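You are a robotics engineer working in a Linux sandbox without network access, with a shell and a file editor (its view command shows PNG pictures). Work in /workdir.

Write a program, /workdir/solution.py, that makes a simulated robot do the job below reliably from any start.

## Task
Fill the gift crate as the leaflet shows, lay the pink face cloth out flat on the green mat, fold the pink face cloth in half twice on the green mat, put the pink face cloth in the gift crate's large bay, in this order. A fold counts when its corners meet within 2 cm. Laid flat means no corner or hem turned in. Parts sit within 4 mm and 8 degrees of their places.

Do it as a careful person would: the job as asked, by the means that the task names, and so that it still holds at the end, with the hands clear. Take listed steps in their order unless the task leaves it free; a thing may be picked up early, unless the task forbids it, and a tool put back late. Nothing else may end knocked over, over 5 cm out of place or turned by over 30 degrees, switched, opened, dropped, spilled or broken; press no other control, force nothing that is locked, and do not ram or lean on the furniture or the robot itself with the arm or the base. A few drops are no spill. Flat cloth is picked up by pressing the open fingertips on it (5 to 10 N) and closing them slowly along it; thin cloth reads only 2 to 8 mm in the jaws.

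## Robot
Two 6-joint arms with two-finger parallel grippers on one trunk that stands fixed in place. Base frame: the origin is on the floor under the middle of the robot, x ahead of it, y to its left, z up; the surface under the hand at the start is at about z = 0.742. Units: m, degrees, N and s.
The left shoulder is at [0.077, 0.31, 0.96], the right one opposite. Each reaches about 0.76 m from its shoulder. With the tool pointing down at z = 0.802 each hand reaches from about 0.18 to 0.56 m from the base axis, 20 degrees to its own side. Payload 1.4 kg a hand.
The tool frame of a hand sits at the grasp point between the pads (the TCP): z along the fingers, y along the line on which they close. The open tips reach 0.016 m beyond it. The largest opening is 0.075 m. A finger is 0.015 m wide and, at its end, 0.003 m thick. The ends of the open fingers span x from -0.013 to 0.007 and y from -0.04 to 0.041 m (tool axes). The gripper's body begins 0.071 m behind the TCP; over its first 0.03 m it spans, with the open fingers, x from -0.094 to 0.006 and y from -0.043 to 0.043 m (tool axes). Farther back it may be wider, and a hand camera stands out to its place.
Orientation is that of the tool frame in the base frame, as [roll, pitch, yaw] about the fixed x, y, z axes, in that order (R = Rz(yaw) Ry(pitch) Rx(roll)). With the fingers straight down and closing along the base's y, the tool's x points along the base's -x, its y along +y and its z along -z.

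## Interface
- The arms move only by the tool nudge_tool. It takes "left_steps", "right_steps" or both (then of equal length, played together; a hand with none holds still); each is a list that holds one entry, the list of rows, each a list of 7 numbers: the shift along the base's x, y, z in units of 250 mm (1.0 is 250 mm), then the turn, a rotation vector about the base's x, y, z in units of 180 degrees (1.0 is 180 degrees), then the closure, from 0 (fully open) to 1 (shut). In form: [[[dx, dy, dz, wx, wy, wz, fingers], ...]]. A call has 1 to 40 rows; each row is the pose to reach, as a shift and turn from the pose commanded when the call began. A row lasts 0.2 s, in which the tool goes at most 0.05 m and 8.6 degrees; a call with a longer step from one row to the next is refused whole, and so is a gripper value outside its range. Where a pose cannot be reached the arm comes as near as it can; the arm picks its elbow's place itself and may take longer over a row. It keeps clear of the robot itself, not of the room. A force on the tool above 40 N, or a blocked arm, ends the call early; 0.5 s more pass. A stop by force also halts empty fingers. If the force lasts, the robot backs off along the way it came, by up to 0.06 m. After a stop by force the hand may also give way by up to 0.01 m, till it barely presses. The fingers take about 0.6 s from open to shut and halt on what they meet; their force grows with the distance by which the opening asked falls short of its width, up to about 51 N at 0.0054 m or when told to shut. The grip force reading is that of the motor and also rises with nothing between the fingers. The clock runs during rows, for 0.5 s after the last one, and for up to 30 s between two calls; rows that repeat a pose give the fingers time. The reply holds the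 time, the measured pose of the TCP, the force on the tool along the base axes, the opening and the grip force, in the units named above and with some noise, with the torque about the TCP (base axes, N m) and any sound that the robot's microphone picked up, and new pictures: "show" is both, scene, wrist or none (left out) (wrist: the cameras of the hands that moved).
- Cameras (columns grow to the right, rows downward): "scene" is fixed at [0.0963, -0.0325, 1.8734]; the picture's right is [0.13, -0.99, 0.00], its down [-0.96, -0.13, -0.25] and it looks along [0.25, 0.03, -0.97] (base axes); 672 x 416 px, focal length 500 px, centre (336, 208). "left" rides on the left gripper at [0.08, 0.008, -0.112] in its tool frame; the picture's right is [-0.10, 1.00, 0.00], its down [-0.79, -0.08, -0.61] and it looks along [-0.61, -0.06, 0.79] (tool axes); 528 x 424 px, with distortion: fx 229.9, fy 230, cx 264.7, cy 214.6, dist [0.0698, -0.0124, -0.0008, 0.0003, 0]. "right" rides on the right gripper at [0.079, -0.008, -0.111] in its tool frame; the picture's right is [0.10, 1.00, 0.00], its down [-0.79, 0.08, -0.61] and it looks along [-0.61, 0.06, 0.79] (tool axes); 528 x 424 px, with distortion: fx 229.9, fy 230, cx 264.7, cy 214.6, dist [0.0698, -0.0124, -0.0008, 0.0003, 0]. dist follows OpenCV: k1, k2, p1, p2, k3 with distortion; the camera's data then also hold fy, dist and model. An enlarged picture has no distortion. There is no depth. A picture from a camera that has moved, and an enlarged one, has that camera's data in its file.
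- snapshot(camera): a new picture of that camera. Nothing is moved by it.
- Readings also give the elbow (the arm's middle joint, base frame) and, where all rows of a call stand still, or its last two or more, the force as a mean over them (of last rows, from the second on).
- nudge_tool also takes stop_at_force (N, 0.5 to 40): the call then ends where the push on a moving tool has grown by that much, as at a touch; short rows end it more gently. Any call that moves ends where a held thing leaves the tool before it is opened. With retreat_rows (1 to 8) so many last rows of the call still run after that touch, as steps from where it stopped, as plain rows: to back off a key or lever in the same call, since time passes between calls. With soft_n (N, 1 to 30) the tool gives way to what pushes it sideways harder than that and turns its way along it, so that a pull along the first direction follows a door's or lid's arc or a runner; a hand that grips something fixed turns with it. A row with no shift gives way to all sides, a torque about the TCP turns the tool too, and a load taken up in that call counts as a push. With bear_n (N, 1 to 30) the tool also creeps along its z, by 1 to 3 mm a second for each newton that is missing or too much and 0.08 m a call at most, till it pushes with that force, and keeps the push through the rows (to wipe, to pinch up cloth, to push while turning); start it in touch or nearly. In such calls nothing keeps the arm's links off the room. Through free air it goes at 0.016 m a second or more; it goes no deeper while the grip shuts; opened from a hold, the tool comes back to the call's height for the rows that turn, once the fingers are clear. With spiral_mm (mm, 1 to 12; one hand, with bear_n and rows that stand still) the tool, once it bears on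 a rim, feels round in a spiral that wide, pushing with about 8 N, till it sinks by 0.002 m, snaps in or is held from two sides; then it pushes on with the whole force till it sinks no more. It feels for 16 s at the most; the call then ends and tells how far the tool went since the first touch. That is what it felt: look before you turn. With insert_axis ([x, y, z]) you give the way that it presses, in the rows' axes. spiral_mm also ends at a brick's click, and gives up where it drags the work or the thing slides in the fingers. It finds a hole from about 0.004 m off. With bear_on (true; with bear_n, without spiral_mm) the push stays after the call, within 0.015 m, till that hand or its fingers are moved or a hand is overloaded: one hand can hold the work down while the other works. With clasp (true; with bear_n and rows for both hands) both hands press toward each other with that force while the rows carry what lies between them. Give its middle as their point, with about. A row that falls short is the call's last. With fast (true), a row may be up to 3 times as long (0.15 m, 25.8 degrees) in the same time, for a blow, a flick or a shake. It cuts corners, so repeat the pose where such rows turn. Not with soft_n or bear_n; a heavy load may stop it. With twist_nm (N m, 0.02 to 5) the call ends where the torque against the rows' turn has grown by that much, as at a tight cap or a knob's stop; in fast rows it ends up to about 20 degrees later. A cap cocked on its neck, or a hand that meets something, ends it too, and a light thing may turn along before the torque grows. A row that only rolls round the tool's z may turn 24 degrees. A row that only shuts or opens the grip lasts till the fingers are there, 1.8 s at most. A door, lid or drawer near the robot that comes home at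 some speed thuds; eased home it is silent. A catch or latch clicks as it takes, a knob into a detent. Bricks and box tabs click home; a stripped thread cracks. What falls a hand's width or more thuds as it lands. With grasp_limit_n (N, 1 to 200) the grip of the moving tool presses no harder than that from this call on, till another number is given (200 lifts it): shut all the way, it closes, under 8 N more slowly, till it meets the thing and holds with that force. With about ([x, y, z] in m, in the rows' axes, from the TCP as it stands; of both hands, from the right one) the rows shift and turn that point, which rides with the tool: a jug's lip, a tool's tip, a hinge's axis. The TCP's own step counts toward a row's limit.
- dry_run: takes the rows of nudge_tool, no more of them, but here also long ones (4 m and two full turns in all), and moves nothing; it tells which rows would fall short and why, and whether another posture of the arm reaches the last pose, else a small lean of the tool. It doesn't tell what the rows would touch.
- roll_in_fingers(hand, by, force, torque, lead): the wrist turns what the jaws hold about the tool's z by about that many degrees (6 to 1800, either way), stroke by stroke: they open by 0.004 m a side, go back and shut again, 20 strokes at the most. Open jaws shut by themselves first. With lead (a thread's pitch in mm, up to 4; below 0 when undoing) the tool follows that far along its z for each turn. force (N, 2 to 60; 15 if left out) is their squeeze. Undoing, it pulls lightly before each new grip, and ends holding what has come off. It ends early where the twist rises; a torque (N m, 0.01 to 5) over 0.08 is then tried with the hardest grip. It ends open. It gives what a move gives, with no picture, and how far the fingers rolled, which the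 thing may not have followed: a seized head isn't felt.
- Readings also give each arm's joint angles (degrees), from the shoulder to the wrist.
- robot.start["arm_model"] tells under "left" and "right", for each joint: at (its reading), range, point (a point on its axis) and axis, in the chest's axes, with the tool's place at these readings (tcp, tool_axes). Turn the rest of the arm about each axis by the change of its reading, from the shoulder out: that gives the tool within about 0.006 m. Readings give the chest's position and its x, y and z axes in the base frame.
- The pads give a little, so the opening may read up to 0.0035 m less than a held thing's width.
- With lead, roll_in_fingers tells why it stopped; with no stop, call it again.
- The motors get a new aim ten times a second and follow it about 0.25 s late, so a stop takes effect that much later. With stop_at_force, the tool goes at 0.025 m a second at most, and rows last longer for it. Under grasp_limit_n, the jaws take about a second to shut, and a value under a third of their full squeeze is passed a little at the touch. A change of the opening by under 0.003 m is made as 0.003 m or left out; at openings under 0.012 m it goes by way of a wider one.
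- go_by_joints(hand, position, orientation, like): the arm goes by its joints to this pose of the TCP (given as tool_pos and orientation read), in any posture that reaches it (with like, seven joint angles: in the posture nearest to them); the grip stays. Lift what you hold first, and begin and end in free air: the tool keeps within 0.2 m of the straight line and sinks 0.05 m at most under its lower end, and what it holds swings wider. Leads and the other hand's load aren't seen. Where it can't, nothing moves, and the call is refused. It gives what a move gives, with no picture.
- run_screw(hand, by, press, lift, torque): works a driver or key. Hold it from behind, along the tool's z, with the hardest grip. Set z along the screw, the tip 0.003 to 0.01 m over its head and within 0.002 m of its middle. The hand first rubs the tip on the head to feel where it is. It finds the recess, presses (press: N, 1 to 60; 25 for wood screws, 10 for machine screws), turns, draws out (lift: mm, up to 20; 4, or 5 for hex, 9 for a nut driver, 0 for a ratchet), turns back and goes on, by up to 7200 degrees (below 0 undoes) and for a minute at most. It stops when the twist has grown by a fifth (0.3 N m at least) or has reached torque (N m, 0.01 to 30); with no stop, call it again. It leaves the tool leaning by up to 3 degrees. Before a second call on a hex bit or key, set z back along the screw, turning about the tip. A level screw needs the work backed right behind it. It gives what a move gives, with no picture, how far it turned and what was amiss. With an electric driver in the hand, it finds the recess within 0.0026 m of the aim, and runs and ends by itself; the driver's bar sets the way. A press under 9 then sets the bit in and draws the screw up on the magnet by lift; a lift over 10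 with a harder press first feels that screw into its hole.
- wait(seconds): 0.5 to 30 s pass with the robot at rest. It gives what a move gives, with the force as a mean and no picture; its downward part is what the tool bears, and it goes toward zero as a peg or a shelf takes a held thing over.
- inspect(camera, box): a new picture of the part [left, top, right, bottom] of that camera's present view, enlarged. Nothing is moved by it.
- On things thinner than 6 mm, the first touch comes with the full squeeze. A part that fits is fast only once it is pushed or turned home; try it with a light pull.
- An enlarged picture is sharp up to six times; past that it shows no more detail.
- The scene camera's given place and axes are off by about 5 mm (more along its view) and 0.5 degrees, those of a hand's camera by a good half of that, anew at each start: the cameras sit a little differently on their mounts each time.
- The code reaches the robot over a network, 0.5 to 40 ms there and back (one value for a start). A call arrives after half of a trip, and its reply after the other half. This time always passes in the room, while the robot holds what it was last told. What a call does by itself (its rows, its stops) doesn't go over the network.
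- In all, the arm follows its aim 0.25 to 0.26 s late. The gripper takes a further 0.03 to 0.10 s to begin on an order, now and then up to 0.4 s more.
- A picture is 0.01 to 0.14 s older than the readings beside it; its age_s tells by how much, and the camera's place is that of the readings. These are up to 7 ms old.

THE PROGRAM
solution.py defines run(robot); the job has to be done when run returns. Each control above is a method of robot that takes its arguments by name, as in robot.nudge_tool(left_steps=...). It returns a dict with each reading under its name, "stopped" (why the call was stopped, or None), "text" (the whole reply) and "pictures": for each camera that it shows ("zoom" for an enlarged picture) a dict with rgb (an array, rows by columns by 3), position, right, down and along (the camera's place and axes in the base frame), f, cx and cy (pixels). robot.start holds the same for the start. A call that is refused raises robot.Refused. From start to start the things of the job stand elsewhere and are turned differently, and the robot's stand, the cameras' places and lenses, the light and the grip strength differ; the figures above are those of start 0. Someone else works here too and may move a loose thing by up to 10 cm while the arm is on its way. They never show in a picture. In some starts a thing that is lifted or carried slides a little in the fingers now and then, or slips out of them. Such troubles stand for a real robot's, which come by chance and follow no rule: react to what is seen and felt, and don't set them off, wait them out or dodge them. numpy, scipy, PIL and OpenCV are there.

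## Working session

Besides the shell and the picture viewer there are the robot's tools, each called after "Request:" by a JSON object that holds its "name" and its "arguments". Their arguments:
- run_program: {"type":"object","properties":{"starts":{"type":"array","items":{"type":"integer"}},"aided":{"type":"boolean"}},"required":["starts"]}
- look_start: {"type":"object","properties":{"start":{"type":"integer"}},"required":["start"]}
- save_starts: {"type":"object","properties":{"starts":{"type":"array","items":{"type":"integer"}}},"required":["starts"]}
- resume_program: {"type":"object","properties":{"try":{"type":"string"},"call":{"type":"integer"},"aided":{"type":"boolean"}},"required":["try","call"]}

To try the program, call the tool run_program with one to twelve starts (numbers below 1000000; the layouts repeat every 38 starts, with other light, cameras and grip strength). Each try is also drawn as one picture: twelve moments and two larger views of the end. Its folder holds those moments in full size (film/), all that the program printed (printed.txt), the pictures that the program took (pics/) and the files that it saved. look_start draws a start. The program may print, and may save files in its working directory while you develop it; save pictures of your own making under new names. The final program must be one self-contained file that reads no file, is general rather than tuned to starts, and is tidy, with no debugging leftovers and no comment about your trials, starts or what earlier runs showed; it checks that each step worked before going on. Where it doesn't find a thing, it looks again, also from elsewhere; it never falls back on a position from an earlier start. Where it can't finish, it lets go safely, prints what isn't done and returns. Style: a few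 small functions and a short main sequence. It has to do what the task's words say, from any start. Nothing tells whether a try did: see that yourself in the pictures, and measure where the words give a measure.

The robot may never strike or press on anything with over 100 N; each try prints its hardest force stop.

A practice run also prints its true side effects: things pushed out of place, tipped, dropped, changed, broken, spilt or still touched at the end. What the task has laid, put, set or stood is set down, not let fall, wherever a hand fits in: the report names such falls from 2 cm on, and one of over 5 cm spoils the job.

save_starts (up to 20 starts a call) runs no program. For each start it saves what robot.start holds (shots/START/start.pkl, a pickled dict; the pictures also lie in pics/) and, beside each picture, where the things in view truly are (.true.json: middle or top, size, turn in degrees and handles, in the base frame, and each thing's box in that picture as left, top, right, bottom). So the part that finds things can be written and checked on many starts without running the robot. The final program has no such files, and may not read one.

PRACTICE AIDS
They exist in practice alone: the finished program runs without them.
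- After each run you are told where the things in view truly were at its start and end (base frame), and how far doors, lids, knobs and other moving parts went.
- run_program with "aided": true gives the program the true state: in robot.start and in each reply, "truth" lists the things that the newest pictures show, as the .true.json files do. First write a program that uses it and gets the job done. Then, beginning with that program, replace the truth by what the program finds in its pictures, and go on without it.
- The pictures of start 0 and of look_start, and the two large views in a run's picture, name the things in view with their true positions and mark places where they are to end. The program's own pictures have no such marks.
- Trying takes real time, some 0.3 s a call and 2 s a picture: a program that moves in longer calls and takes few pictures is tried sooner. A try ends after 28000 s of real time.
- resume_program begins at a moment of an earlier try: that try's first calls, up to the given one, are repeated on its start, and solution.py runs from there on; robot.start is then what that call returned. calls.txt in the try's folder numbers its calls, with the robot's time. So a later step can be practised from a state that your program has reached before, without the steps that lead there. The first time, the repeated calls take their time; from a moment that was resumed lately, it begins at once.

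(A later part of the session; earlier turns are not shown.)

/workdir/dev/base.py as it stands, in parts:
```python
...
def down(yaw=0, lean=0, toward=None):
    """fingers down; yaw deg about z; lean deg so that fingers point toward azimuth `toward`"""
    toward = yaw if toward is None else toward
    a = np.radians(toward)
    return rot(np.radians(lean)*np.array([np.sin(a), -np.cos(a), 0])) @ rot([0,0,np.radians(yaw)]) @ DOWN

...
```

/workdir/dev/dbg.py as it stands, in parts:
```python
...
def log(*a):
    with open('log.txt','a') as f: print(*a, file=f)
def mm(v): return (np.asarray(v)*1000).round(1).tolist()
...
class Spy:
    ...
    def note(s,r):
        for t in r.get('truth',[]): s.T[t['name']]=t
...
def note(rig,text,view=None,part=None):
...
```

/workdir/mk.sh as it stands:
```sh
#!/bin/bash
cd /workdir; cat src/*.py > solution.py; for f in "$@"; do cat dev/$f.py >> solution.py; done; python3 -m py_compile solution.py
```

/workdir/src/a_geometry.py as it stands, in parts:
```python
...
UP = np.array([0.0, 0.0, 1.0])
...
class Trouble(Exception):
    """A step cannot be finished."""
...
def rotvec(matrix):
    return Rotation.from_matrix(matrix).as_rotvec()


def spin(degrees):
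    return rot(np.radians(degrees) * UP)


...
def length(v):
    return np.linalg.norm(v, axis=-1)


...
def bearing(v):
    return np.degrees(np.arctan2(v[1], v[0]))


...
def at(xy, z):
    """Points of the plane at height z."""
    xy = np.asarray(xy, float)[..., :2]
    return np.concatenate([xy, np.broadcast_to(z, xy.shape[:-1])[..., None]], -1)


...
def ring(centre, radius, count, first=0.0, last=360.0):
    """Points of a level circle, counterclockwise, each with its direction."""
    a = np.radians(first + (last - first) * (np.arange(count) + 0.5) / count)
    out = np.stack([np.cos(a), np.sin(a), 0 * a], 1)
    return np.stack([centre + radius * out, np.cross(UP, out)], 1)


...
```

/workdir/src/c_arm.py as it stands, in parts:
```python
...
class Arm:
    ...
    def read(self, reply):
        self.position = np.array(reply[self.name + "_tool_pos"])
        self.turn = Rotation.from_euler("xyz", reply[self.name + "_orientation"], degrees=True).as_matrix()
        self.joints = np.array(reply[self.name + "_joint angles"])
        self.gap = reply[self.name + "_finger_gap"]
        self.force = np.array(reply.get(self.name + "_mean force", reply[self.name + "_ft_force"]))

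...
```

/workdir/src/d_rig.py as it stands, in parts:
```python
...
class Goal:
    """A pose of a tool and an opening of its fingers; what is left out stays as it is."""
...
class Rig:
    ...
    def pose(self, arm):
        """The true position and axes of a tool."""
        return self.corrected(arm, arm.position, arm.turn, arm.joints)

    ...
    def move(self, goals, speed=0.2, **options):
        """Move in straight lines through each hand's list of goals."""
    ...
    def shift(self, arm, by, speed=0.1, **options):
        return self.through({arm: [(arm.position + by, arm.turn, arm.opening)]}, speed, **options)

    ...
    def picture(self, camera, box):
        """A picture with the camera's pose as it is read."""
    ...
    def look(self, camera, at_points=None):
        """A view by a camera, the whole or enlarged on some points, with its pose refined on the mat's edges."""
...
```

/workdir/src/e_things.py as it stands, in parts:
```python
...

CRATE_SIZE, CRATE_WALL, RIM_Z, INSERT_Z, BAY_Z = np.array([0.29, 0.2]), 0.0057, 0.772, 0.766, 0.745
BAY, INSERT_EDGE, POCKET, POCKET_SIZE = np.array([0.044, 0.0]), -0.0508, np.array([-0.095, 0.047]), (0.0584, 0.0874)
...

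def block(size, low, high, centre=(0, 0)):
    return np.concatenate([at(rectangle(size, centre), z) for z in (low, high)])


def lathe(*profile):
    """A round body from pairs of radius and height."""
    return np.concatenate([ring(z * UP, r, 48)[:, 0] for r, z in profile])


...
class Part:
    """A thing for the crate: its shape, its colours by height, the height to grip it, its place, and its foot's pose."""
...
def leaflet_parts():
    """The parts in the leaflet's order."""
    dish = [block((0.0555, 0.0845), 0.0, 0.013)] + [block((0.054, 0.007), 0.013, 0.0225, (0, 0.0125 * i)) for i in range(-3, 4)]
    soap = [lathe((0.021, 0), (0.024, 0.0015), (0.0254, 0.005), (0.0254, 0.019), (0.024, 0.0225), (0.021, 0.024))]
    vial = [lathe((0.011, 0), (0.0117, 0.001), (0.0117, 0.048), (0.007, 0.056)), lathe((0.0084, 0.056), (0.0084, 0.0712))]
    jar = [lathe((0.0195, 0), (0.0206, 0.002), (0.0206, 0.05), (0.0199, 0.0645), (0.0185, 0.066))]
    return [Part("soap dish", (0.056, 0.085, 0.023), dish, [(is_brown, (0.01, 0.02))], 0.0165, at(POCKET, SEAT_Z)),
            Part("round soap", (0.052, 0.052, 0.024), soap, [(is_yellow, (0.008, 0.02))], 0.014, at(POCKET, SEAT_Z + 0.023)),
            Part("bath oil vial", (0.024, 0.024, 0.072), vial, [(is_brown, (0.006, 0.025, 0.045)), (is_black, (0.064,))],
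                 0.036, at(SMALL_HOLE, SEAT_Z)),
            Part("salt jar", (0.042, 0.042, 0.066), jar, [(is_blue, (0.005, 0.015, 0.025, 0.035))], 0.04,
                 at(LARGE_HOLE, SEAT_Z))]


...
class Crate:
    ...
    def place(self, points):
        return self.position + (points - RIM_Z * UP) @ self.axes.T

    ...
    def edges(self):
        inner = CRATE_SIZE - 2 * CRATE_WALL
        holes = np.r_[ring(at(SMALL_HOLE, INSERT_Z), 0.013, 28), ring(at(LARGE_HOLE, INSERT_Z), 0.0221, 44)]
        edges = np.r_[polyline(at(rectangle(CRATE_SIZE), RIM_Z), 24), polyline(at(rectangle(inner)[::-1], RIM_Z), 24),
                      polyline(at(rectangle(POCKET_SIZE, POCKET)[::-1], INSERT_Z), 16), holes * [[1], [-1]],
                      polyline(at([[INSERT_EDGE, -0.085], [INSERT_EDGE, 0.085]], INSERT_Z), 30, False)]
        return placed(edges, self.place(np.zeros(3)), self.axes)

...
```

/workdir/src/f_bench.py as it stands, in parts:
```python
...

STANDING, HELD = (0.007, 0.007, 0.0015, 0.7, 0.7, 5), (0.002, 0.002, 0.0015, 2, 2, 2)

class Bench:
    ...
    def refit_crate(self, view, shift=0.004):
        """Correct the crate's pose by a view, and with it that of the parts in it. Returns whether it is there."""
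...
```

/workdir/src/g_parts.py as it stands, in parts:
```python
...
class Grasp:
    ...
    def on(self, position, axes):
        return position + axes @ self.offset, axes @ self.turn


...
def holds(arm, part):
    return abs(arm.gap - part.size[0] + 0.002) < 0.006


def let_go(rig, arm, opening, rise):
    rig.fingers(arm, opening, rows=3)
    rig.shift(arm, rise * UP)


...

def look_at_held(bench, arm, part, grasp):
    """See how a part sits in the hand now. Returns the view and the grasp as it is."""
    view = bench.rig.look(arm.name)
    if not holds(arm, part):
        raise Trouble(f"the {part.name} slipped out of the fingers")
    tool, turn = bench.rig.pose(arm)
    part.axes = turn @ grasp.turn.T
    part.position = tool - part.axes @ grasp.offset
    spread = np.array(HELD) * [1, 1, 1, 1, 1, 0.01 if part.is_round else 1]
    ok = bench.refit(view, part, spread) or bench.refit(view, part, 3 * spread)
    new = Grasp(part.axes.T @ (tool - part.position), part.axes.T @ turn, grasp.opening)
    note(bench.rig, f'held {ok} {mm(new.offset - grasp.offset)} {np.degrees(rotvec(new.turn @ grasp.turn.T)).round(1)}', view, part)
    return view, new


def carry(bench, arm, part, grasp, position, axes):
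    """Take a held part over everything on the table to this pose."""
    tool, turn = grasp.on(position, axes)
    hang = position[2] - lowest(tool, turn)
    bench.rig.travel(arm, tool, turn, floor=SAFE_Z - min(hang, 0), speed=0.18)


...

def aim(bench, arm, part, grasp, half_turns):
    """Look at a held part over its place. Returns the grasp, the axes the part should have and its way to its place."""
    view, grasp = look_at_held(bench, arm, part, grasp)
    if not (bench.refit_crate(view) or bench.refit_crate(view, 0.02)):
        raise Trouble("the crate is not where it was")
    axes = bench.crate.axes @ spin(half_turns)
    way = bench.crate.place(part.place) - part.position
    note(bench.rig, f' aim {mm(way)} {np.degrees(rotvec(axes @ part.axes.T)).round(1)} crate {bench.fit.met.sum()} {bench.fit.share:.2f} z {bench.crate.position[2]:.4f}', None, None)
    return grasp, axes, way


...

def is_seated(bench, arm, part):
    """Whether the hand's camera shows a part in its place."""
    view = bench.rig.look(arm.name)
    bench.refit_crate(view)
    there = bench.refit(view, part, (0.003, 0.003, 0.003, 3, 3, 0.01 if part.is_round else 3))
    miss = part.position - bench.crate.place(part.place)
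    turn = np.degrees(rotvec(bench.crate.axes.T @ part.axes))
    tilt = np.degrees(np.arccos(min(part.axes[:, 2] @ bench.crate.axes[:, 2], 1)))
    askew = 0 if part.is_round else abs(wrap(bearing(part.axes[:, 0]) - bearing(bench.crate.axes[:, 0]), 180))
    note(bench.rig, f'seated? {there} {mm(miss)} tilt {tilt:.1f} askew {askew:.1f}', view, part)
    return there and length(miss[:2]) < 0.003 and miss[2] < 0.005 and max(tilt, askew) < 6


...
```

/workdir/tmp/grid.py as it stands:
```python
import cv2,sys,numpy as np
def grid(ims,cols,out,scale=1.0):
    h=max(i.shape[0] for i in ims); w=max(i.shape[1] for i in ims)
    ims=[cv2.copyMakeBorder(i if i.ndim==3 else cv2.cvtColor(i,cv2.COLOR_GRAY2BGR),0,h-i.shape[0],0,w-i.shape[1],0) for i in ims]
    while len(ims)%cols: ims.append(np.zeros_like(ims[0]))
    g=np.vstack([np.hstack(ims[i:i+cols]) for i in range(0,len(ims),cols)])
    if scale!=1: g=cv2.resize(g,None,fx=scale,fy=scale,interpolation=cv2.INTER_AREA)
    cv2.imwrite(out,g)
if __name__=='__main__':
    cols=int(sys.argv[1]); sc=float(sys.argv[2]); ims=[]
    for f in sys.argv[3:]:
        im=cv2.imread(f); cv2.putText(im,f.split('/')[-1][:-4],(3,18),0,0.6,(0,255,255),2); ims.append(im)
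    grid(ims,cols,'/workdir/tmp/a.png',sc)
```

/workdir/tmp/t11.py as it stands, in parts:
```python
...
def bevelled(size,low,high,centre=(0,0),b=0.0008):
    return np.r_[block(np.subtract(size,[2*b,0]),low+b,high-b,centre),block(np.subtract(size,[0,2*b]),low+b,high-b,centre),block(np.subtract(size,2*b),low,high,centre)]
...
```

View /workdir/tmp/a.png

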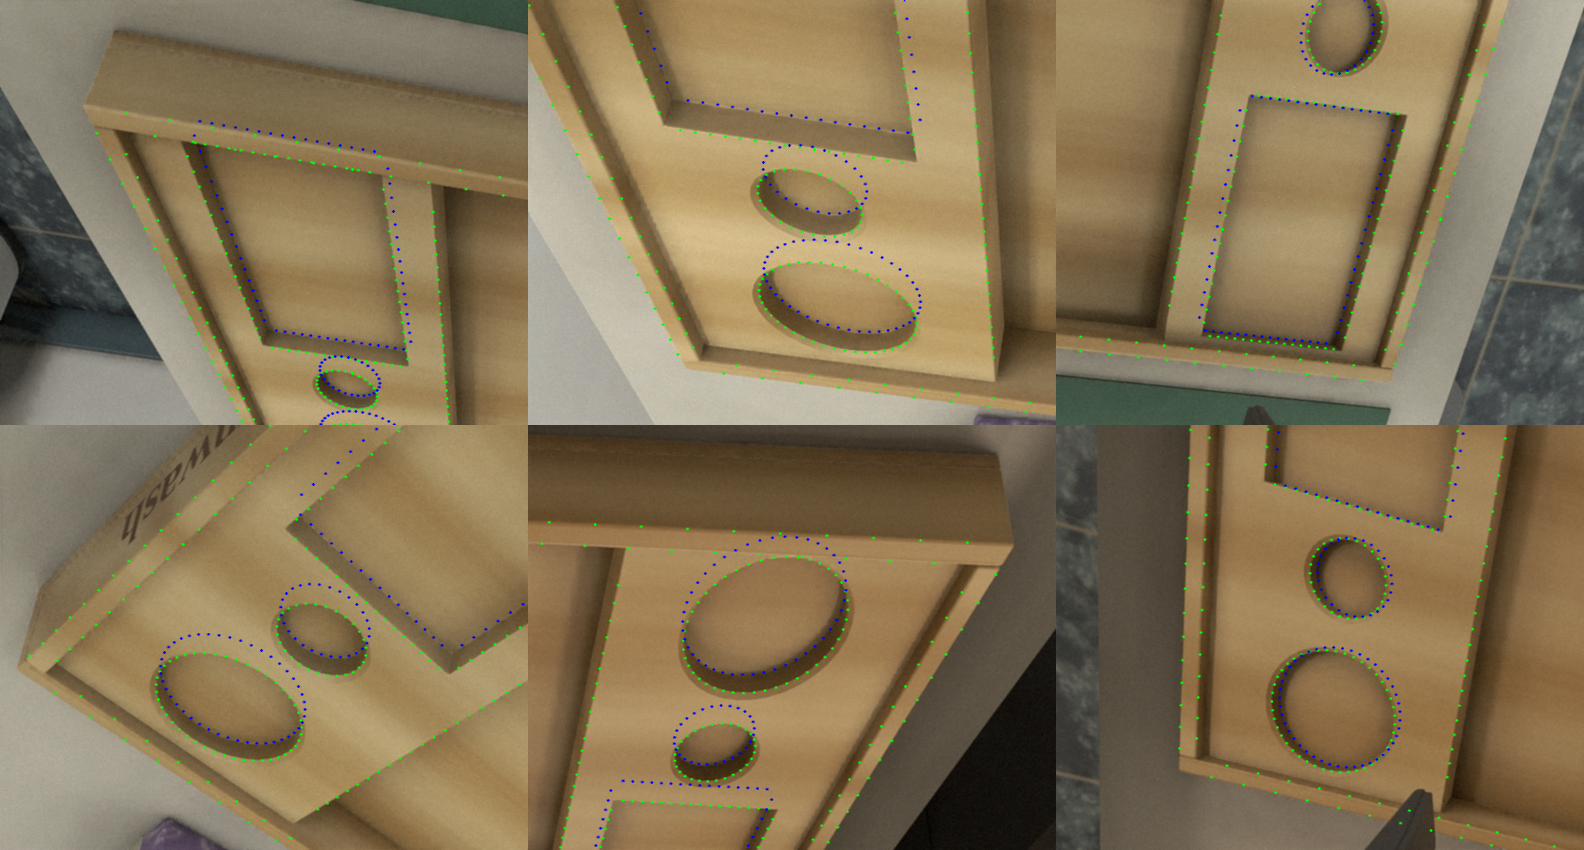

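```bash
cd /workdir && grep -A2 -B2 "seated" runs/022_start5/log.txt | cut -c1-140; grep -c . runs/022_start5/log.txt; grep -A1 "in?" runs/022_start5/log.txt | grep -v '^--' | cut -c1-120 | head -24; cat runs/022_start5/printed.txt | tail -3 | cut -c1-200
```

```text
143   152  aim [0.6, -3.6, -7.0] [-0.2 -0.7  0.1] crate 76 0.86 z 0.7706
144   153  in? -0.0067 f [-2.1  0.3  2.6]
149   158 seated? True [0.2, 4.0, 9.1] tilt 1.2 askew 0.2 err [-1.8, 4.5, 7.7] tilt 0 fit 1.0/0.84
149   158 PLAN soap dish right 0.0129 at [304.9, -356.8, 756.1] yaw -90->-90 lean 0 gap 0.075
152   160 hover True [-0.5, -0.5, 0.3] err [-2.3, 4.0, 8.0] tilt 0 fit 1.0/0.77
--
252   232  aim [-0.2, 1.9, -11.5] [ 1.1 -0.7 -0.2] crate 72 0.61 z 0.7716
254   234  in? -0.0045 f [ 2.5 -2.3  3.3]
258   238 seated? True [-0.4, 3.3, 7.2] tilt 1.0 askew 0.6 err [-0.7, 3.2, 5.7] tilt 0 fit 1.0/0.85
258   238 PLAN soap dish right 0.0128 at [304.6, -354.0, 756.1] yaw -91->-91 lean 0 gap 0.075
261   240 hover True [-0.0, -0.0, -0.1] err [-0.7, 3.2, 5.6] tilt 0 fit 1.0/0.87
--
295   266  aim [0.8, -1.9, -5.4] [ 0.3 -0.7  0.6] crate 88 0.82 z 0.7706
296   267  in? -0.0045 f [ 0.4 -0.2  1.9]
300   271 seated? True [-0.6, 2.6, 6.5] tilt 0.1 askew 0.4 err [-0.8, 3.4, 5.0] tilt 0 fit 1.0/0.86
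300   271 PLAN soap dish right 0.0125 at [304.7, -354.3, 756.0] yaw -91->-91 lean 0 gap 0.075
303   273 hover True [0.1, 0.6, 0.6] err [-0.7, 4.0, 5.6] tilt 0 fit 1.0/0.87
--
395   340  aim [-0.1, -4.7, -12.5] [0.1 0.3 0.2] crate 86 0.90 z 0.7715
397   342  in? -0.0104 f [ 2.9 -3.4  1. ]
402   346 seated? True [-0.3, 4.4, 11.5] tilt 0.6 askew 0.3 err [-0.8, 5.8, 11.0] tilt 0 fit 1.0/0.65
402   346 PLAN soap dish right 0.0157 at [304.5, -365.8, 757.0] yaw -89->-89 lean 0 gap 0.075
405   349 hover True [0.1, -0.7, -2.0] err [-0.7, 5.0, 9.0] tilt 0 fit 1.0/0.80
--
507   421  aim [0.1, -5.0, -16.1] [-1.2 -0.  -0.2] crate 94 0.73 z 0.7699
508   422  in? -0.0166 f [ 0.4 -1.   4. ]
513   427 seated? True [-1.1, 5.1, 12.7] tilt 0.8 askew 0.1 err [-2.4, 28.1, 6.0] tilt 8 fit 1.0/0.72
224
 87   114  in? -0.0055 f [ 1.1 -0.3  0.5]
 90   116 held True [0.1, 0.5, -0.2] [-0.5  0.2 -0. ] err [-1.0, 2.1, 2.5] tilt 1 fit 0.6/0.88
 99   122  in? -0.0049 f [ 1.2 -0.2  0.7]
102   124 held True [0.3, -2.2, -0.7] [2.4 0.1 0.1] err [-0.5, 2.7, 2.9] tilt 0 fit 0.6/0.89
122   138  in? -0.0087 f [-1.   0.   1.4]
125   140 held True [0.8, -2.3, -0.5] [ 2.5 -0.1  1.2] err [-0.7, 0.4, 2.7] tilt 6 fit 0.6/0.71
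144   153  in? -0.0067 f [-2.1  0.3  2.6]
149   158 seated? True [0.2, 4.0, 9.1] tilt 1.2 askew 0.2 err [-1.8, 4.5, 7.7] tilt 0 fit 1.0/0.84
187   187  in? -0.0055 f [-2.   0.6  0.7]
190   189 held True [-0.2, 0.4, -0.0] [-0.  -0.1 -0.3] err [-0.9, 2.5, 3.4] tilt 0 fit 0.6/0.92
209   202  in? -0.0098 f [ 0.1 -1.   3. ]
212   204 held True [0.9, -3.5, -0.9] [2.5 0.2 1.3] err [-0.0, 1.1, 4.4] tilt 6 fit 0.6/0.68
231   218  in? -0.0055 f [ 1.3 -1.1  3.4]
234   220 held True [-0.6, 1.4, 0.5] [-1.8  0.2 -0.3] err [-0.8, 2.4, 2.9] tilt 0 fit 0.6/0.91
254   234  in? -0.0045 f [ 2.5 -2.3  3.3]
258   238 seated? True [-0.4, 3.3, 7.2] tilt 1.0 askew 0.6 err [-0.7, 3.2, 5.7] tilt 0 fit 1.0/0.85
296   267  in? -0.0045 f [ 0.4 -0.2  1.9]
300   271 seated? True [-0.6, 2.6, 6.5] tilt 0.1 askew 0.4 err [-0.8, 3.4, 5.0] tilt 0 fit 1.0/0.86
331   296  in? -0.0062 f [-2.   0.   1.3]
334   298 held True [-0.6, 1.0, 1.0] [ 0.2 -0.7 -0.3] err [-0.9, 2.7, 3.7] tilt 0 fit 0.6/0.94
353   311  in? -0.0090 f [-0.3 -0.2  3.4]
356   313 held True [0.4, -3.3, -0.3] [ 2.3 -0.5  1. ] err [-1.2, 1.3, 3.1] tilt 6 fit 0.6/0.74
374   326  in? -0.0077 f [-1.5  1.4 -0.8]
377   327 held True [-0.0, -2.2, -1.6] [ 1.7 -0.5 -0.1] err [-0.6, 6.7, 6.4] tilt 1 fit 0.6/0.85
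    with open(path,'wb') as f: _P(f).dump(o)
                               ~~~~~~~~~~^^^
_pickle.PicklingError: Can't pickle <function is_brown at 0x7fb207260a40>: import of module '<run_path>' failed
```

```bash
cd /workdir && python3 - <<'E'
s=open('src/e_things.py').read()
a=s.index('CRATE_SIZE, CRATE_WALL'); b=s.index('def block')
s=s[:a]+'''CRATE_SIZE, CRATE_WALL, RIM_Z, INSERT_Z, BAY_Z = np.array([0.29, 0.2]), 0.0057, 0.772, 0.7665, 0.745
BAY, INSERT_EDGE, POCKET, POCKET_SIZE = np.array([0.044, 0.0]), -0.0505, np.array([-0.0947, 0.0465]), (0.0584, 0.0868)
SMALL_HOLE, LARGE_HOLE, SEAT_Z = np.array([-0.0947, -0.0198]), np.array([-0.0947, -0.0668]), 0.758


'''+s[b:]
s=s.replace('''def lathe(''','''def bevelled(size, low, high, centre=(0, 0), bevel=0.0011):
    cuts = (((2, 0), 1), ((0, 2), 1), ((2, 2), 0))
    return np.concatenate([block(size - bevel * np.array(cut), low + bevel * k, high - bevel * k, centre) for cut, k in cuts])


def lathe(''')
a=s.index('    dish = [block'); b=s.index('    return [Part("soap dish"')
s=s[:a]+'''    dish = [bevelled((0.0558, 0.085), 0, 0.017)] + [bevelled((0.056, 0.0079), 0.015, 0.023, (0, 0.01286 * i)) for i in range(-3, 4)]
    soap = [lathe((0.0247, 0), (0.0255, 0.001), (0.026, 0.0025), (0.026, 0.0215), (0.0255, 0.023), (0.0247, 0.024))]
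    vial = [lathe((0.011, 0), (0.0119, 0.001), (0.0119, 0.048), (0.007, 0.056)),
            lathe((0.0086, 0.055), (0.0086, 0.0715), (0.008, 0.072))]
    jar = [lathe((0.0202, 0), (0.021, 0.001), (0.021, 0.046), (0.0204, 0.047), (0.0204, 0.0645), (0.019, 0.066))]
'''+s[b:]
s=s.replace("ring(at(SMALL_HOLE, INSERT_Z), 0.013, 28), ring(at(LARGE_HOLE, INSERT_Z), 0.0221, 44)","ring(at(SMALL_HOLE, 0.7652), 0.0129, 28), ring(at(LARGE_HOLE, 0.7652), 0.0221, 44)")
open('src/e_things.py','w').write(s)

s=open('src/g_parts.py').read()
s=s.replace('''def look_at_held(bench, arm, part, grasp):
    """See how a part sits in the hand now. Returns the view and the grasp as it is."""
    view = bench.rig.look(arm.name)
    if not holds(arm, part):
        raise Trouble(f"the {part.name} slipped out of the fingers")
    tool, turn = bench.rig.pose(arm)
    part.axes = turn @ grasp.turn.T
    part.position = tool - part.axes @ grasp.offset
''','''def in_hand(rig, arm, part, grasp):
    """Take a held part's pose from the hand's."""
    tool, turn = rig.pose(arm)
    part.axes = turn @ grasp.turn.T
    part.position = tool - part.axes @ grasp.offset
    return tool, turn


def around(part, margin):
    """Points that frame a part for an enlarged picture."""
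    return block(np.add(part.size[:2], 2 * margin), 0, part.size[2]) @ part.axes.T + part.position


def look_at_held(bench, arm, part, grasp, enlarged=True):
    """See how a part sits in the hand now. Returns the view and the grasp as it is."""
    in_hand(bench.rig, arm, part, grasp)
    view = bench.rig.look(arm.name, around(part, 0.03) if enlarged else None)
    if not holds(arm, part):
        raise Trouble(f"the {part.name} slipped out of the fingers")
    tool, turn = in_hand(bench.rig, arm, part, grasp)
''')
a=s.index('def aim('); b=s.index('def is_seated')
s=s[:a]+'''def aim(bench, arm, part, grasp, yaw, enlarged=True):
    """Look at a held part over its place. Returns the grasp, the axes the part should have and its way to its place."""
    view, grasp = look_at_held(bench, arm, part, grasp, enlarged)
    if not (bench.refit_crate(view) or bench.refit_crate(view, 0.02)):
        raise Trouble("the crate is not where it was")
    axes = bench.crate.axes @ spin(yaw)
    way = bench.crate.place(part.place) - part.position
    note(bench.rig, f' aim {mm(way)} {np.degrees(rotvec(axes @ part.axes.T)).round(1)} crate {bench.fit.met.sum()} {bench.fit.share:.2f} z {bench.crate.position[2]:.4f}', None, None)
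    return grasp, axes, way


def insert(bench, part, plan, grasp):
    """Lower a held part into its place in the crate, correcting by sight on the way down."""
    rig, arm = bench.rig, plan.arm
    yaw = bearing((plan.axes @ plan.held.turn @ grasp.turn.T)[:, 0]) - bearing(bench.crate.axes[:, 0])
    yaw = yaw if part.is_round else 180 * round(yaw / 180)
    depth = max(INSERT_Z - part.place[2], 0)
    carry(bench, arm, part, grasp, bench.crate.place(part.place) + (depth + 0.035) * UP, bench.crate.axes @ spin(yaw))
    grasp, axes, way = aim(bench, arm, part, grasp, yaw, enlarged=False)
    for attempt in range(4):
        for height in (0.012, 0.004, 0.003, 0.003, 0.003)[attempt > 0:]:
            tool, turn = grasp.on(part.position + way + (depth + height) * UP, axes)
            rig.move({arm: [Goal(tool + 0.005 * UP, turn), Goal(tool)]}, 0.08)
            grasp, axes, way = aim(bench, arm, part, grasp, yaw)
            if -way[2] < depth + 0.007 and length(way[:2]) < (0.0008 if depth else 0.0015):
                break
        for _ in range(2):
            rig.shift(arm, way * [0.5, 0.5, 1] - 0.0015 * UP, stop_at_force=12)
            grasp, axes, way = aim(bench, arm, part, grasp, yaw)
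            note(rig, f' in? {way[2]:.4f} f {arm.force}', None, None)
            if -way[2] < 0.002 or -way[2] > depth - 0.003 > 0:
                break
        if -way[2] < 0.0035:
            break
        rig.shift(arm, 0.012 * UP)
        grasp, axes, way = aim(bench, arm, part, grasp, yaw)
    let_go(rig, arm, min(grasp.opening, part.size[0] + 0.01), part.size[2] - part.grip + 0.03)


'''+s[b:]
s=s.replace('''    view = bench.rig.look(arm.name)
    bench.refit_crate(view)
    there =''','''    view = bench.rig.look(arm.name, around(part, 0.04))
    bench.refit_crate(view)
    there =''')
s=s.replace("miss[2] < 0.005 and","miss[2] < 0.0035 and")
open('src/g_parts.py','w').write(s)
s=open('src/f_bench.py').read()
s=s.replace("(0.002, 0.002, 0.0015, 2, 2, 2)","(0.002, 0.002, 0.0015, 1.5, 1.5, 1.5)")
open('src/f_bench.py','w').write(s)
E
./mk.sh dbg p1; cat > tmp/L <<'E'
#!/bin/bash
# usage: L run_start [grep pattern] [max lines]
d=$(ls -d /workdir/runs/*_start$1|tail -1); grep -E "${2:-.}" $d/log.txt | head -${3:-60} | cut -c1-${4:-150}
E
chmod +x tmp/L
```

```text
(no output)
```

Request:
{"name": "run_program", "arguments": {"starts": [5,6], "aided": true}}

```text
start 5: the program ran to its end; ended at 354 s after 274 calls; force stops 2, the hardest at 55 N; side effects: none; picture: runs/024_start5/film.png
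truly, at the start (base frame, m): soap dish middle [0.307, 0.153, 0.753], turned -20.0 degrees; round soap middle [0.422, 0.217, 0.752], turned 49.0 degrees; bath oil vial middle [0.338, 0.242, 0.776], turned 86.0 degrees; salt jar middle [0.566, 0.221, 0.773], turned 124.0 degrees; pink face cloth middle [0.436, -0.08, 0.763], its own corners [[0.425, -0.007, 0.746], [0.382, -0.103, 0.745], [0.491, -0.207, 0.745], [0.482, 0.011, 0.747]], 34% lying open; green mat top [0.433, -0.075, 0.742], turned 90.0 degrees; gift crate's large bay top [0.452, -0.4, 0.745], turned 90.0 degrees; green cap middle [0.311, 0.309, 0.753], turned -90.0 degrees; yellow cap middle [0.353, 0.309, 0.753], turned -90.0 degrees; pink cap middle [0.394, 0.309, 0.753], turned -90.0 degrees; pink cap middle [0.311, 0.35, 0.753], turned -90.0 degrees; yellow cap middle [0.353, 0.35, 0.753], turned -90.0 degrees; green cap middle [0.394, 0.35, 0.753], turned -90.0 degrees; cap tray middle [0.353, 0.35, 0.744], turned -90.0 degrees; yellow cap middle [0.311, 0.392, 0.753], turned -90.0 degrees; green cap middle [0.353, 0.392, 0.753], turned -90.0 degrees
truly, at the end (base frame, m): soap dish middle [0.316, -0.353, 0.769], turned 90.0 degrees; round soap middle [0.315, -0.347, 0.793], turned -24.0 degrees; bath oil vial middle [0.316, -0.452, 0.776], turned 4.0 degrees; salt jar middle [0.566, 0.221, 0.773], turned 124.0 degrees; pink face cloth middle [0.436, -0.08, 0.763], its own corners [[0.425, -0.007, 0.746], [0.382, -0.103, 0.745], [0.491, -0.207, 0.745], [0.482, 0.011, 0.747]], 34% lying open; green mat top [0.433, -0.075, 0.742], turned 90.0 degrees; gift crate's large bay top [0.455, -0.4, 0.745], turned 90.0 degrees; lavender soap middle [0.368, -0.595, 0.752], turned -86.0 degrees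; yellow cap middle [0.311, 0.392, 0.753], turned -90.0 degrees; gift crate middle [0.411, -0.4, 0.756], turned -90.0 degrees; green cap middle [0.353, 0.392, 0.753], turned -90.0 degrees; brown soap box left front ear middle [0.322, -0.709, 0.741], turned to 0.0 degrees (shut 90.0, open 0.0); pink cap middle [0.311, 0.35, 0.753], turned -90.0 degrees; pink cap middle [0.394, 0.392, 0.753], turned -90.0 degrees; yellow cap middle [0.353, 0.35, 0.753], turned -90.0 degrees; lip balm display middle [0.463, 0.55, 0.782], turned -90.0 degrees
truly, parts that move: brown soap box left front ear turns from 90 (shut) to 0 (open) degrees: 0 at the start, 0 to 0 on the way, 0 at the end; brown soap box left side turns from 90 (shut) to 0 (open) degrees: 0 at the start, 0 to 0 on the way, 0 at the end
TROUBLE the bath oil vial is not in its place

start 6: the program ran to its end; ended at 557 s after 476 calls; force stops 0; side effects: none; picture: runs/024_start6/film.png
truly, at the start (base frame, m): soap dish middle [0.278, 0.391, 0.751], turned 120.0 degrees; round soap middle [0.375, 0.4, 0.752], turned -64.0 degrees; bath oil vial middle [0.546, 0.437, 0.776], turned -114.0 degrees; salt jar middle [0.454, 0.386, 0.773], turned 95.0 degrees; pink face cloth middle [0.415, 0.166, 0.763], its own corners [[0.432, 0.231, 0.748], [0.364, 0.167, 0.745], [0.438, 0.024, 0.745], [0.468, 0.24, 0.746]], 34% lying open; green mat top [0.383, 0.125, 0.742], turned 90.0 degrees; gift crate's large bay top [0.402, -0.2, 0.745], turned 90.0 degrees; green cap middle [0.262, 0.509, 0.753], turned -90.0 degrees; pink cap middle [0.262, 0.55, 0.753], turned -90.0 degrees; yellow cap middle [0.262, 0.591, 0.753], turned -90.0 degrees; yellow cap middle [0.303, 0.509, 0.753],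 turned -90.0 degrees; yellow cap middle [0.303, 0.55, 0.753], turned -90.0 degrees; green cap middle [0.303, 0.591, 0.753], turned -90.0 degrees; cap tray middle [0.303, 0.55, 0.744], turned -90.0 degrees; pink cap middle [0.344, 0.509, 0.753], turned -90.0 degrees; green cap middle [0.344, 0.55, 0.753], turned -90.0 degrees
truly, at the end (base frame, m): soap dish middle [0.263, -0.156, 0.769], turned 90.0 degrees; round soap middle [0.264, -0.156, 0.793], turned -154.0 degrees; bath oil vial middle [0.263, -0.221, 0.794], turned -154.0 degrees; salt jar middle [0.253, -0.264, 0.785], turned 66.0 degrees; pink face cloth middle [0.415, 0.166, 0.763], its own corners [[0.432, 0.231, 0.748], [0.364, 0.167, 0.745], [0.438, 0.024, 0.745], [0.468, 0.24, 0.746]], 34% lying open; green mat top [0.383, 0.125, 0.742], turned 90.0 degrees; gift crate's large bay top [0.403, -0.201, 0.745], turned 90.0 degrees; pink cap middle [0.262, 0.55, 0.753], turned -90.0 degrees; green cap middle [0.262, 0.509, 0.753], turned -90.0 degrees; yellow cap middle [0.262, 0.591, 0.753], turned -90.0 degrees; yellow cap middle [0.303, 0.55, 0.753], turned -90.0 degrees; yellow cap middle [0.303, 0.509, 0.753], turned -90.0 degrees; brown soap box left front ear middle [0.271, -0.509, 0.741], turned to 0.0 degrees (shut 90.0, open 0.0); green cap middle [0.303, 0.591, 0.753], turned -90.0 degrees; brown soap box wall top middle [0.25, -0.62, 0.741], turned to 0.0 degrees (shut 90.0, open 0.0); brown soap box inner wall middle [0.227, -0.62, 0.741], turned to 0.0 degrees (shut 90.0, open 0.0)
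truly, parts that move: brown soap box wall top turns from 90 (shut) to 0 (open) degrees: 0 at the start, 0 to 0 on the way, 0 at the end; brown soap box inner wall turns from 90 (shut) to 0 (open) degrees: 0 at the start, 0 to 0 on the way, 0 at the end; brown soap box front wall turns from 90 (shut) to 0 (open) degrees: -0 at the start, -0 to -0 on the way, -0 at the end; brown soap box left front ear turns from 90 (shut) to 0 (open) degrees: 0 at the start, 0 to 0 on the way, 0 at the end; brown soap box left side turns from 90 (shut) to 0 (open) degrees: 0 at the start, 0 to 0 on the way, 0 at the end; brown soap box right front ear turns from 90 (shut) to 0 (open) degrees: 0 at the start, 0 to 0 on the way, 0 at the end; brown soap box right side turns from 90 (shut) to 0 (open) degrees: 0 at the start, 0 to 0 on the way, 0 at the end; brown soap box left back ear turns from 90 (shut) to 0 (open) degrees: 0 at the start, 0 to 0 on the way, 0 at the end
TROUBLE the salt jar slipped out of the fingers
```

```bash
cd /workdir && tmp/L 5 . 75 130
```

```text
 30    42 PLAN soap dish right 0.0041 at [305.0, -356.9, 757.7] yaw 161->-90 lean 0 gap 0.075
 33    49 hover True [1.8, -0.3, 4.3] err [3.1, 0.5, 3.7] tilt 2 fit 1.0/0.93
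 35    52 down [0.6, 0.3, 1.0]
 40    64 held True [-0.3, -3.9, -0.8] [ 0.1 -1.1  0.5] err [-0.1, 0.6, -0.5] tilt 3 fit 0.6/0.92
 40    64  aim [0.5, 2.9, -42.5] [-0.2  2.   0.1] crate 120 0.86 z 0.7709
 43    66 held True [0.3, -0.2, -0.4] [ 0.1 -0.9 -0.4] err [0.7, 1.3, -0.6] tilt 2 fit 0.6/0.96
 43    66  aim [-1.6, -1.0, -22.8] [-0.4  0.7  0.1] crate 63 0.73 z 0.7707
 46    68 held True [-0.2, 0.3, -0.4] [ 0.  -0.2 -0.2] err [0.1, 0.8, -0.6] tilt 1 fit 0.6/0.93
 46    68  aim [-1.0, 0.1, -12.5] [-0.9  0.6 -0. ] crate 76 0.96 z 0.7713
 49    70 held True [0.2, -0.0, 0.1] [-0.  -0.2 -0.1] err [0.8, 0.3, -0.3] tilt 0 fit 0.6/0.95
 49    70  aim [-0.7, -0.2, -11.6] [ 0.3 -0.  -0.5] crate 60 0.88 z 0.7715
 52    73 held True [-0.1, -0.9, 0.6] [0.5 0.2 0.4] err [1.0, -0.9, -0.8] tilt 0 fit 0.6/0.92
 52    73  aim [0.8, -0.2, -3.3] [-0.1 -0.4  0.1] crate 50 0.98 z 0.7713
 52    73  in? -0.0033 f [-0.48 -0.9   1.65]
 55    75 held True [0.0, -0.0, -0.2] [-0.1 -0.   0. ] err [1.0, -0.9, -0.7] tilt 0 fit 0.6/0.88
 55    75  aim [0.8, -0.2, -3.2] [-0.1 -0.3  0.1] crate 49 0.98 z 0.7712
 55    75  in? -0.0032 f [-1.05 -0.58  2.23]
 59    79 seated? True [-0.8, -3.5, 0.9] tilt 0.5 askew 0.0 err [-0.0, -1.1, 0.3] tilt 0 fit 1.0/0.80
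 59    79 PLAN soap dish right 0.0137 at [305.7, -354.7, 756.9] yaw -90->-90 lean 0 gap 0.075
 62    81 hover True [0.3, 3.6, 1.9] err [0.2, 2.6, 2.2] tilt 0 fit 1.0/0.80
 65    84 down [1.6, -0.3, 1.0]
 69    89 held True [0.5, -2.4, 2.2] [-1.1  0.6  0. ] err [0.1, 0.8, 0.1] tilt 0 fit 0.6/0.93
 69    89  aim [-0.2, -0.6, -40.8] [ 0.7  0.1 -0.4] crate 117 0.84 z 0.7712
 72    91 held True [-0.2, 0.2, -0.3] [-0.2  0.1  0.3] err [0.7, 0.2, -0.6] tilt 0 fit 0.6/0.93
 72    91  aim [1.2, -0.9, -21.3] [ 0.2 -0.8 -0.1] crate 75 0.87 z 0.7713
 75    93 held True [0.1, -0.1, 0.2] [-0.  -0.  -0.1] err [-0.1, 0.0, -0.3] tilt 1 fit 0.6/0.96
 75    93  aim [-0.0, 1.3, -12.9] [ 0.4 -0.   0.2] crate 76 0.88 z 0.7712
 78    95 held True [-0.2, -0.2, 0.0] [-0.1  0.1  0.1] err [1.0, 0.0, -0.7] tilt 0 fit 0.6/0.96
 78    95  aim [0.3, 0.7, -11.4] [ 0.2 -0.2  0.3] crate 74 0.94 z 0.7712
 81    98 held True [0.3, -0.5, -0.1] [ 0.3  0.2 -0.2] err [0.9, -0.0, -0.3] tilt 0 fit 0.6/0.89
 81    98  aim [0.5, 3.8, -1.5] [ 0.4 -0.8  0.1] crate 41 0.53 z 0.7703
 81    98  in? -0.0015 f [-1.52  0.04 11.46]
 85   101 seated? True [0.1, -2.5, 2.3] tilt 2.3 askew 0.5 err [-0.2, 0.9, 2.6] tilt 0 fit 1.0/0.83
 85   101 PLAN round soap left 0.0109 at [280.0, 0.0, 742.0] yaw -60->-60 lean 10 gap 0.075
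 89   111 hover True [-0.3, -1.2, -1.0] err [0.1, -1.1, -0.3] tilt 0 fit 1.0/0.93
 92   115 down [-0.6, 0.2, 0.6]
 96   121 held True [-0.2, -0.4, -0.4] [-0.4 -0.5 -0. ] err [0.5, -0.8, 2.7] tilt 0 fit 0.7/1.00
 99   124 stood left 0.0079 fit 0.7/1.00
101   128 PLAN round soap right 0.0064 at [306.8, -353.8, 780.8] yaw -15->-91 lean 0 gap 0.075
105   137 hover True [1.1, 2.9, 0.5] err [-0.3, 0.6, 0.5] tilt 0 fit 1.0/1.00
108   141 down [-0.6, 0.3, 1.1]
112   148 held True [1.7, -0.7, 0.0] [0.1 0.1 0. ] err [-0.3, 0.9, -2.0] tilt 1 fit 0.7/0.94
112   148  aim [-0.2, -6.0, -35.3] [ 1.4 -0.7  0. ] crate 133 0.88 z 0.7694
115   150 held True [-0.6, -0.4, -0.6] [ 0.3 -0.7  0. ] err [-0.1, -0.1, -1.1] tilt 0 fit 0.7/0.93
115   150  aim [0.3, -0.1, -12.1] [-0.4 -0.9  0.7] crate 79 0.93 z 0.7700
118   152 held True [0.2, 0.3, 0.2] [ 0.2 -0.7 -0. ] err [-0.6, -0.3, -1.8] tilt 0 fit 0.7/0.93
118   152  aim [0.2, 4.0, -3.6] [-2.  -0.1 -0.2] crate 82 0.77 z 0.7714
121   154 held True [-0.3, -0.1, -0.1] [ 0.1 -0.7  0. ] err [0.3, 0.9, -1.8] tilt 2 fit 0.7/0.94
121   154  aim [-0.3, -5.1, -4.8] [-0.1 -0.5 -0.1] crate 87 1.00 z 0.7700
124   156 held True [0.2, -0.1, 0.1] [ 0.1 -0.3  0. ] err [-0.3, -0.1, -1.9] tilt 2 fit 0.7/0.96
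124   156  aim [-0.1, -1.1, -2.9] [-0.1 -0.2  0.5] crate 85 0.97 z 0.7697
127   159 held True [0.1, 0.1, -0.4] [ 0.  -0.4  0. ] err [0.7, 1.0, -1.0] tilt 2 fit 0.7/0.98
127   159  aim [0.2, -1.2, -1.7] [-1.  -0.2  0.5] crate 89 0.98 z 0.7699
127   159  in? -0.0017 f [ 0.89 -1.65  3.79]
131   162 seated? True [-0.4, 1.8, 1.5] tilt 1.2 askew 0.0 err [0.5, 1.1, -0.7] tilt 0 fit 1.0/1.00
131   162 PLAN bath oil vial left 0.0164 at [265.0, 0.0, 742.0] yaw -59->-59 lean 0 gap 0.048
135   171 hover True [-0.2, -0.2, -0.4] err [0.8, -0.0, 0.4] tilt 0 fit 1.0/0.93
139   176 down [-0.1, 0.7, 2.6]
143   182 held True [-0.1, -0.0, -0.2] [-0.  0.  0.] err [0.1, -1.6, 3.4] tilt 0 fit 0.5/0.96
146   185 stood left 0.0073 fit 0.5/0.96
148   189 PLAN bath oil vial right 0.0158 at [306.6, -424.2, 756.8] yaw -30->-90 lean 0 gap 0.048
152   198 hover True [0.4, 1.7, -0.5] err [0.8, -0.1, -0.5] tilt 0 fit 1.0/0.95
154   202 down [1.6, -0.0, 0.5]
158   210 held True [0.6, -0.7, 0.0] [ 0.1 -0.7 -0. ] err [0.6, -0.0, -2.2] tilt 0 fit 0.4/0.96
158   210  aim [-0.0, -0.6, -43.3] [ 0.3 -0.9  0.7] crate 116 0.92 z 0.7692
161   212 held True [-0.5, 0.1, 0.0] [-0.4 -0.7  0. ] err [-0.7, -2.3, -1.9] tilt 1 fit 0.5/0.88
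161   212  aim [-0.3, -2.1, -20.3] [-0.9 -0.4 -0.3] crate 64 0.98 z 0.7697
164   214 held True [2.1, -0.8, -1.0] [-0.2 -3.1 -0. ] err [-0.8, 0.7, -1.1] tilt 2 fit 0.5/0.92
164   214  aim [0.2, -5.8, -15.6] [-2.9 -0.9 -0.3] crate 56 1.00 z 0.7693
167   216 held True [1.1, -0.4, -0.4] [-0.2 -1.3  0. ] err [-0.3, 2.5, -1.2] tilt 4 fit 0.5/0.69
167   216  aim [2.2, -2.5, -10.5] [-1.6 -0.7 -0.3] crate 58 1.00 z 0.7692
170   218 held True [3.2, -0.8, -1.1] [ 0.2 -2.8 -0. ] err [-1.4, 5.7, 0.2] tilt 5 fit 0.5/0.76
170   218  aim [1.6, -5.0, -12.9] [-2.5 -1.3 -0.2] crate 60 1.00 z 0.7690
173   220 held True [-0.2, 0.1, -0.2] [-0.1 -0.2 -0. ] err [-1.5, 5.4, 0.2] tilt 8 fit 0.5/0.54
173   220  aim [0.1, 0.2, -11.8] [-0.4 -0.4  0. ] crate 70 1.00 z 0.7692
```

```bash
cd /workdir/runs/024_start5; python3 /workdir/tmp/grid.py 4 0.75 v049_held.jpg v052_held.jpg v059_seated.jpg v081_held.jpg v118_held.jpg v121_held.jpg v131_seated.jpg v158_held.jpg v161_held.jpg v164_held.jpg v167_held.jpg v170_held.jpg
```

```text
(no output)
```

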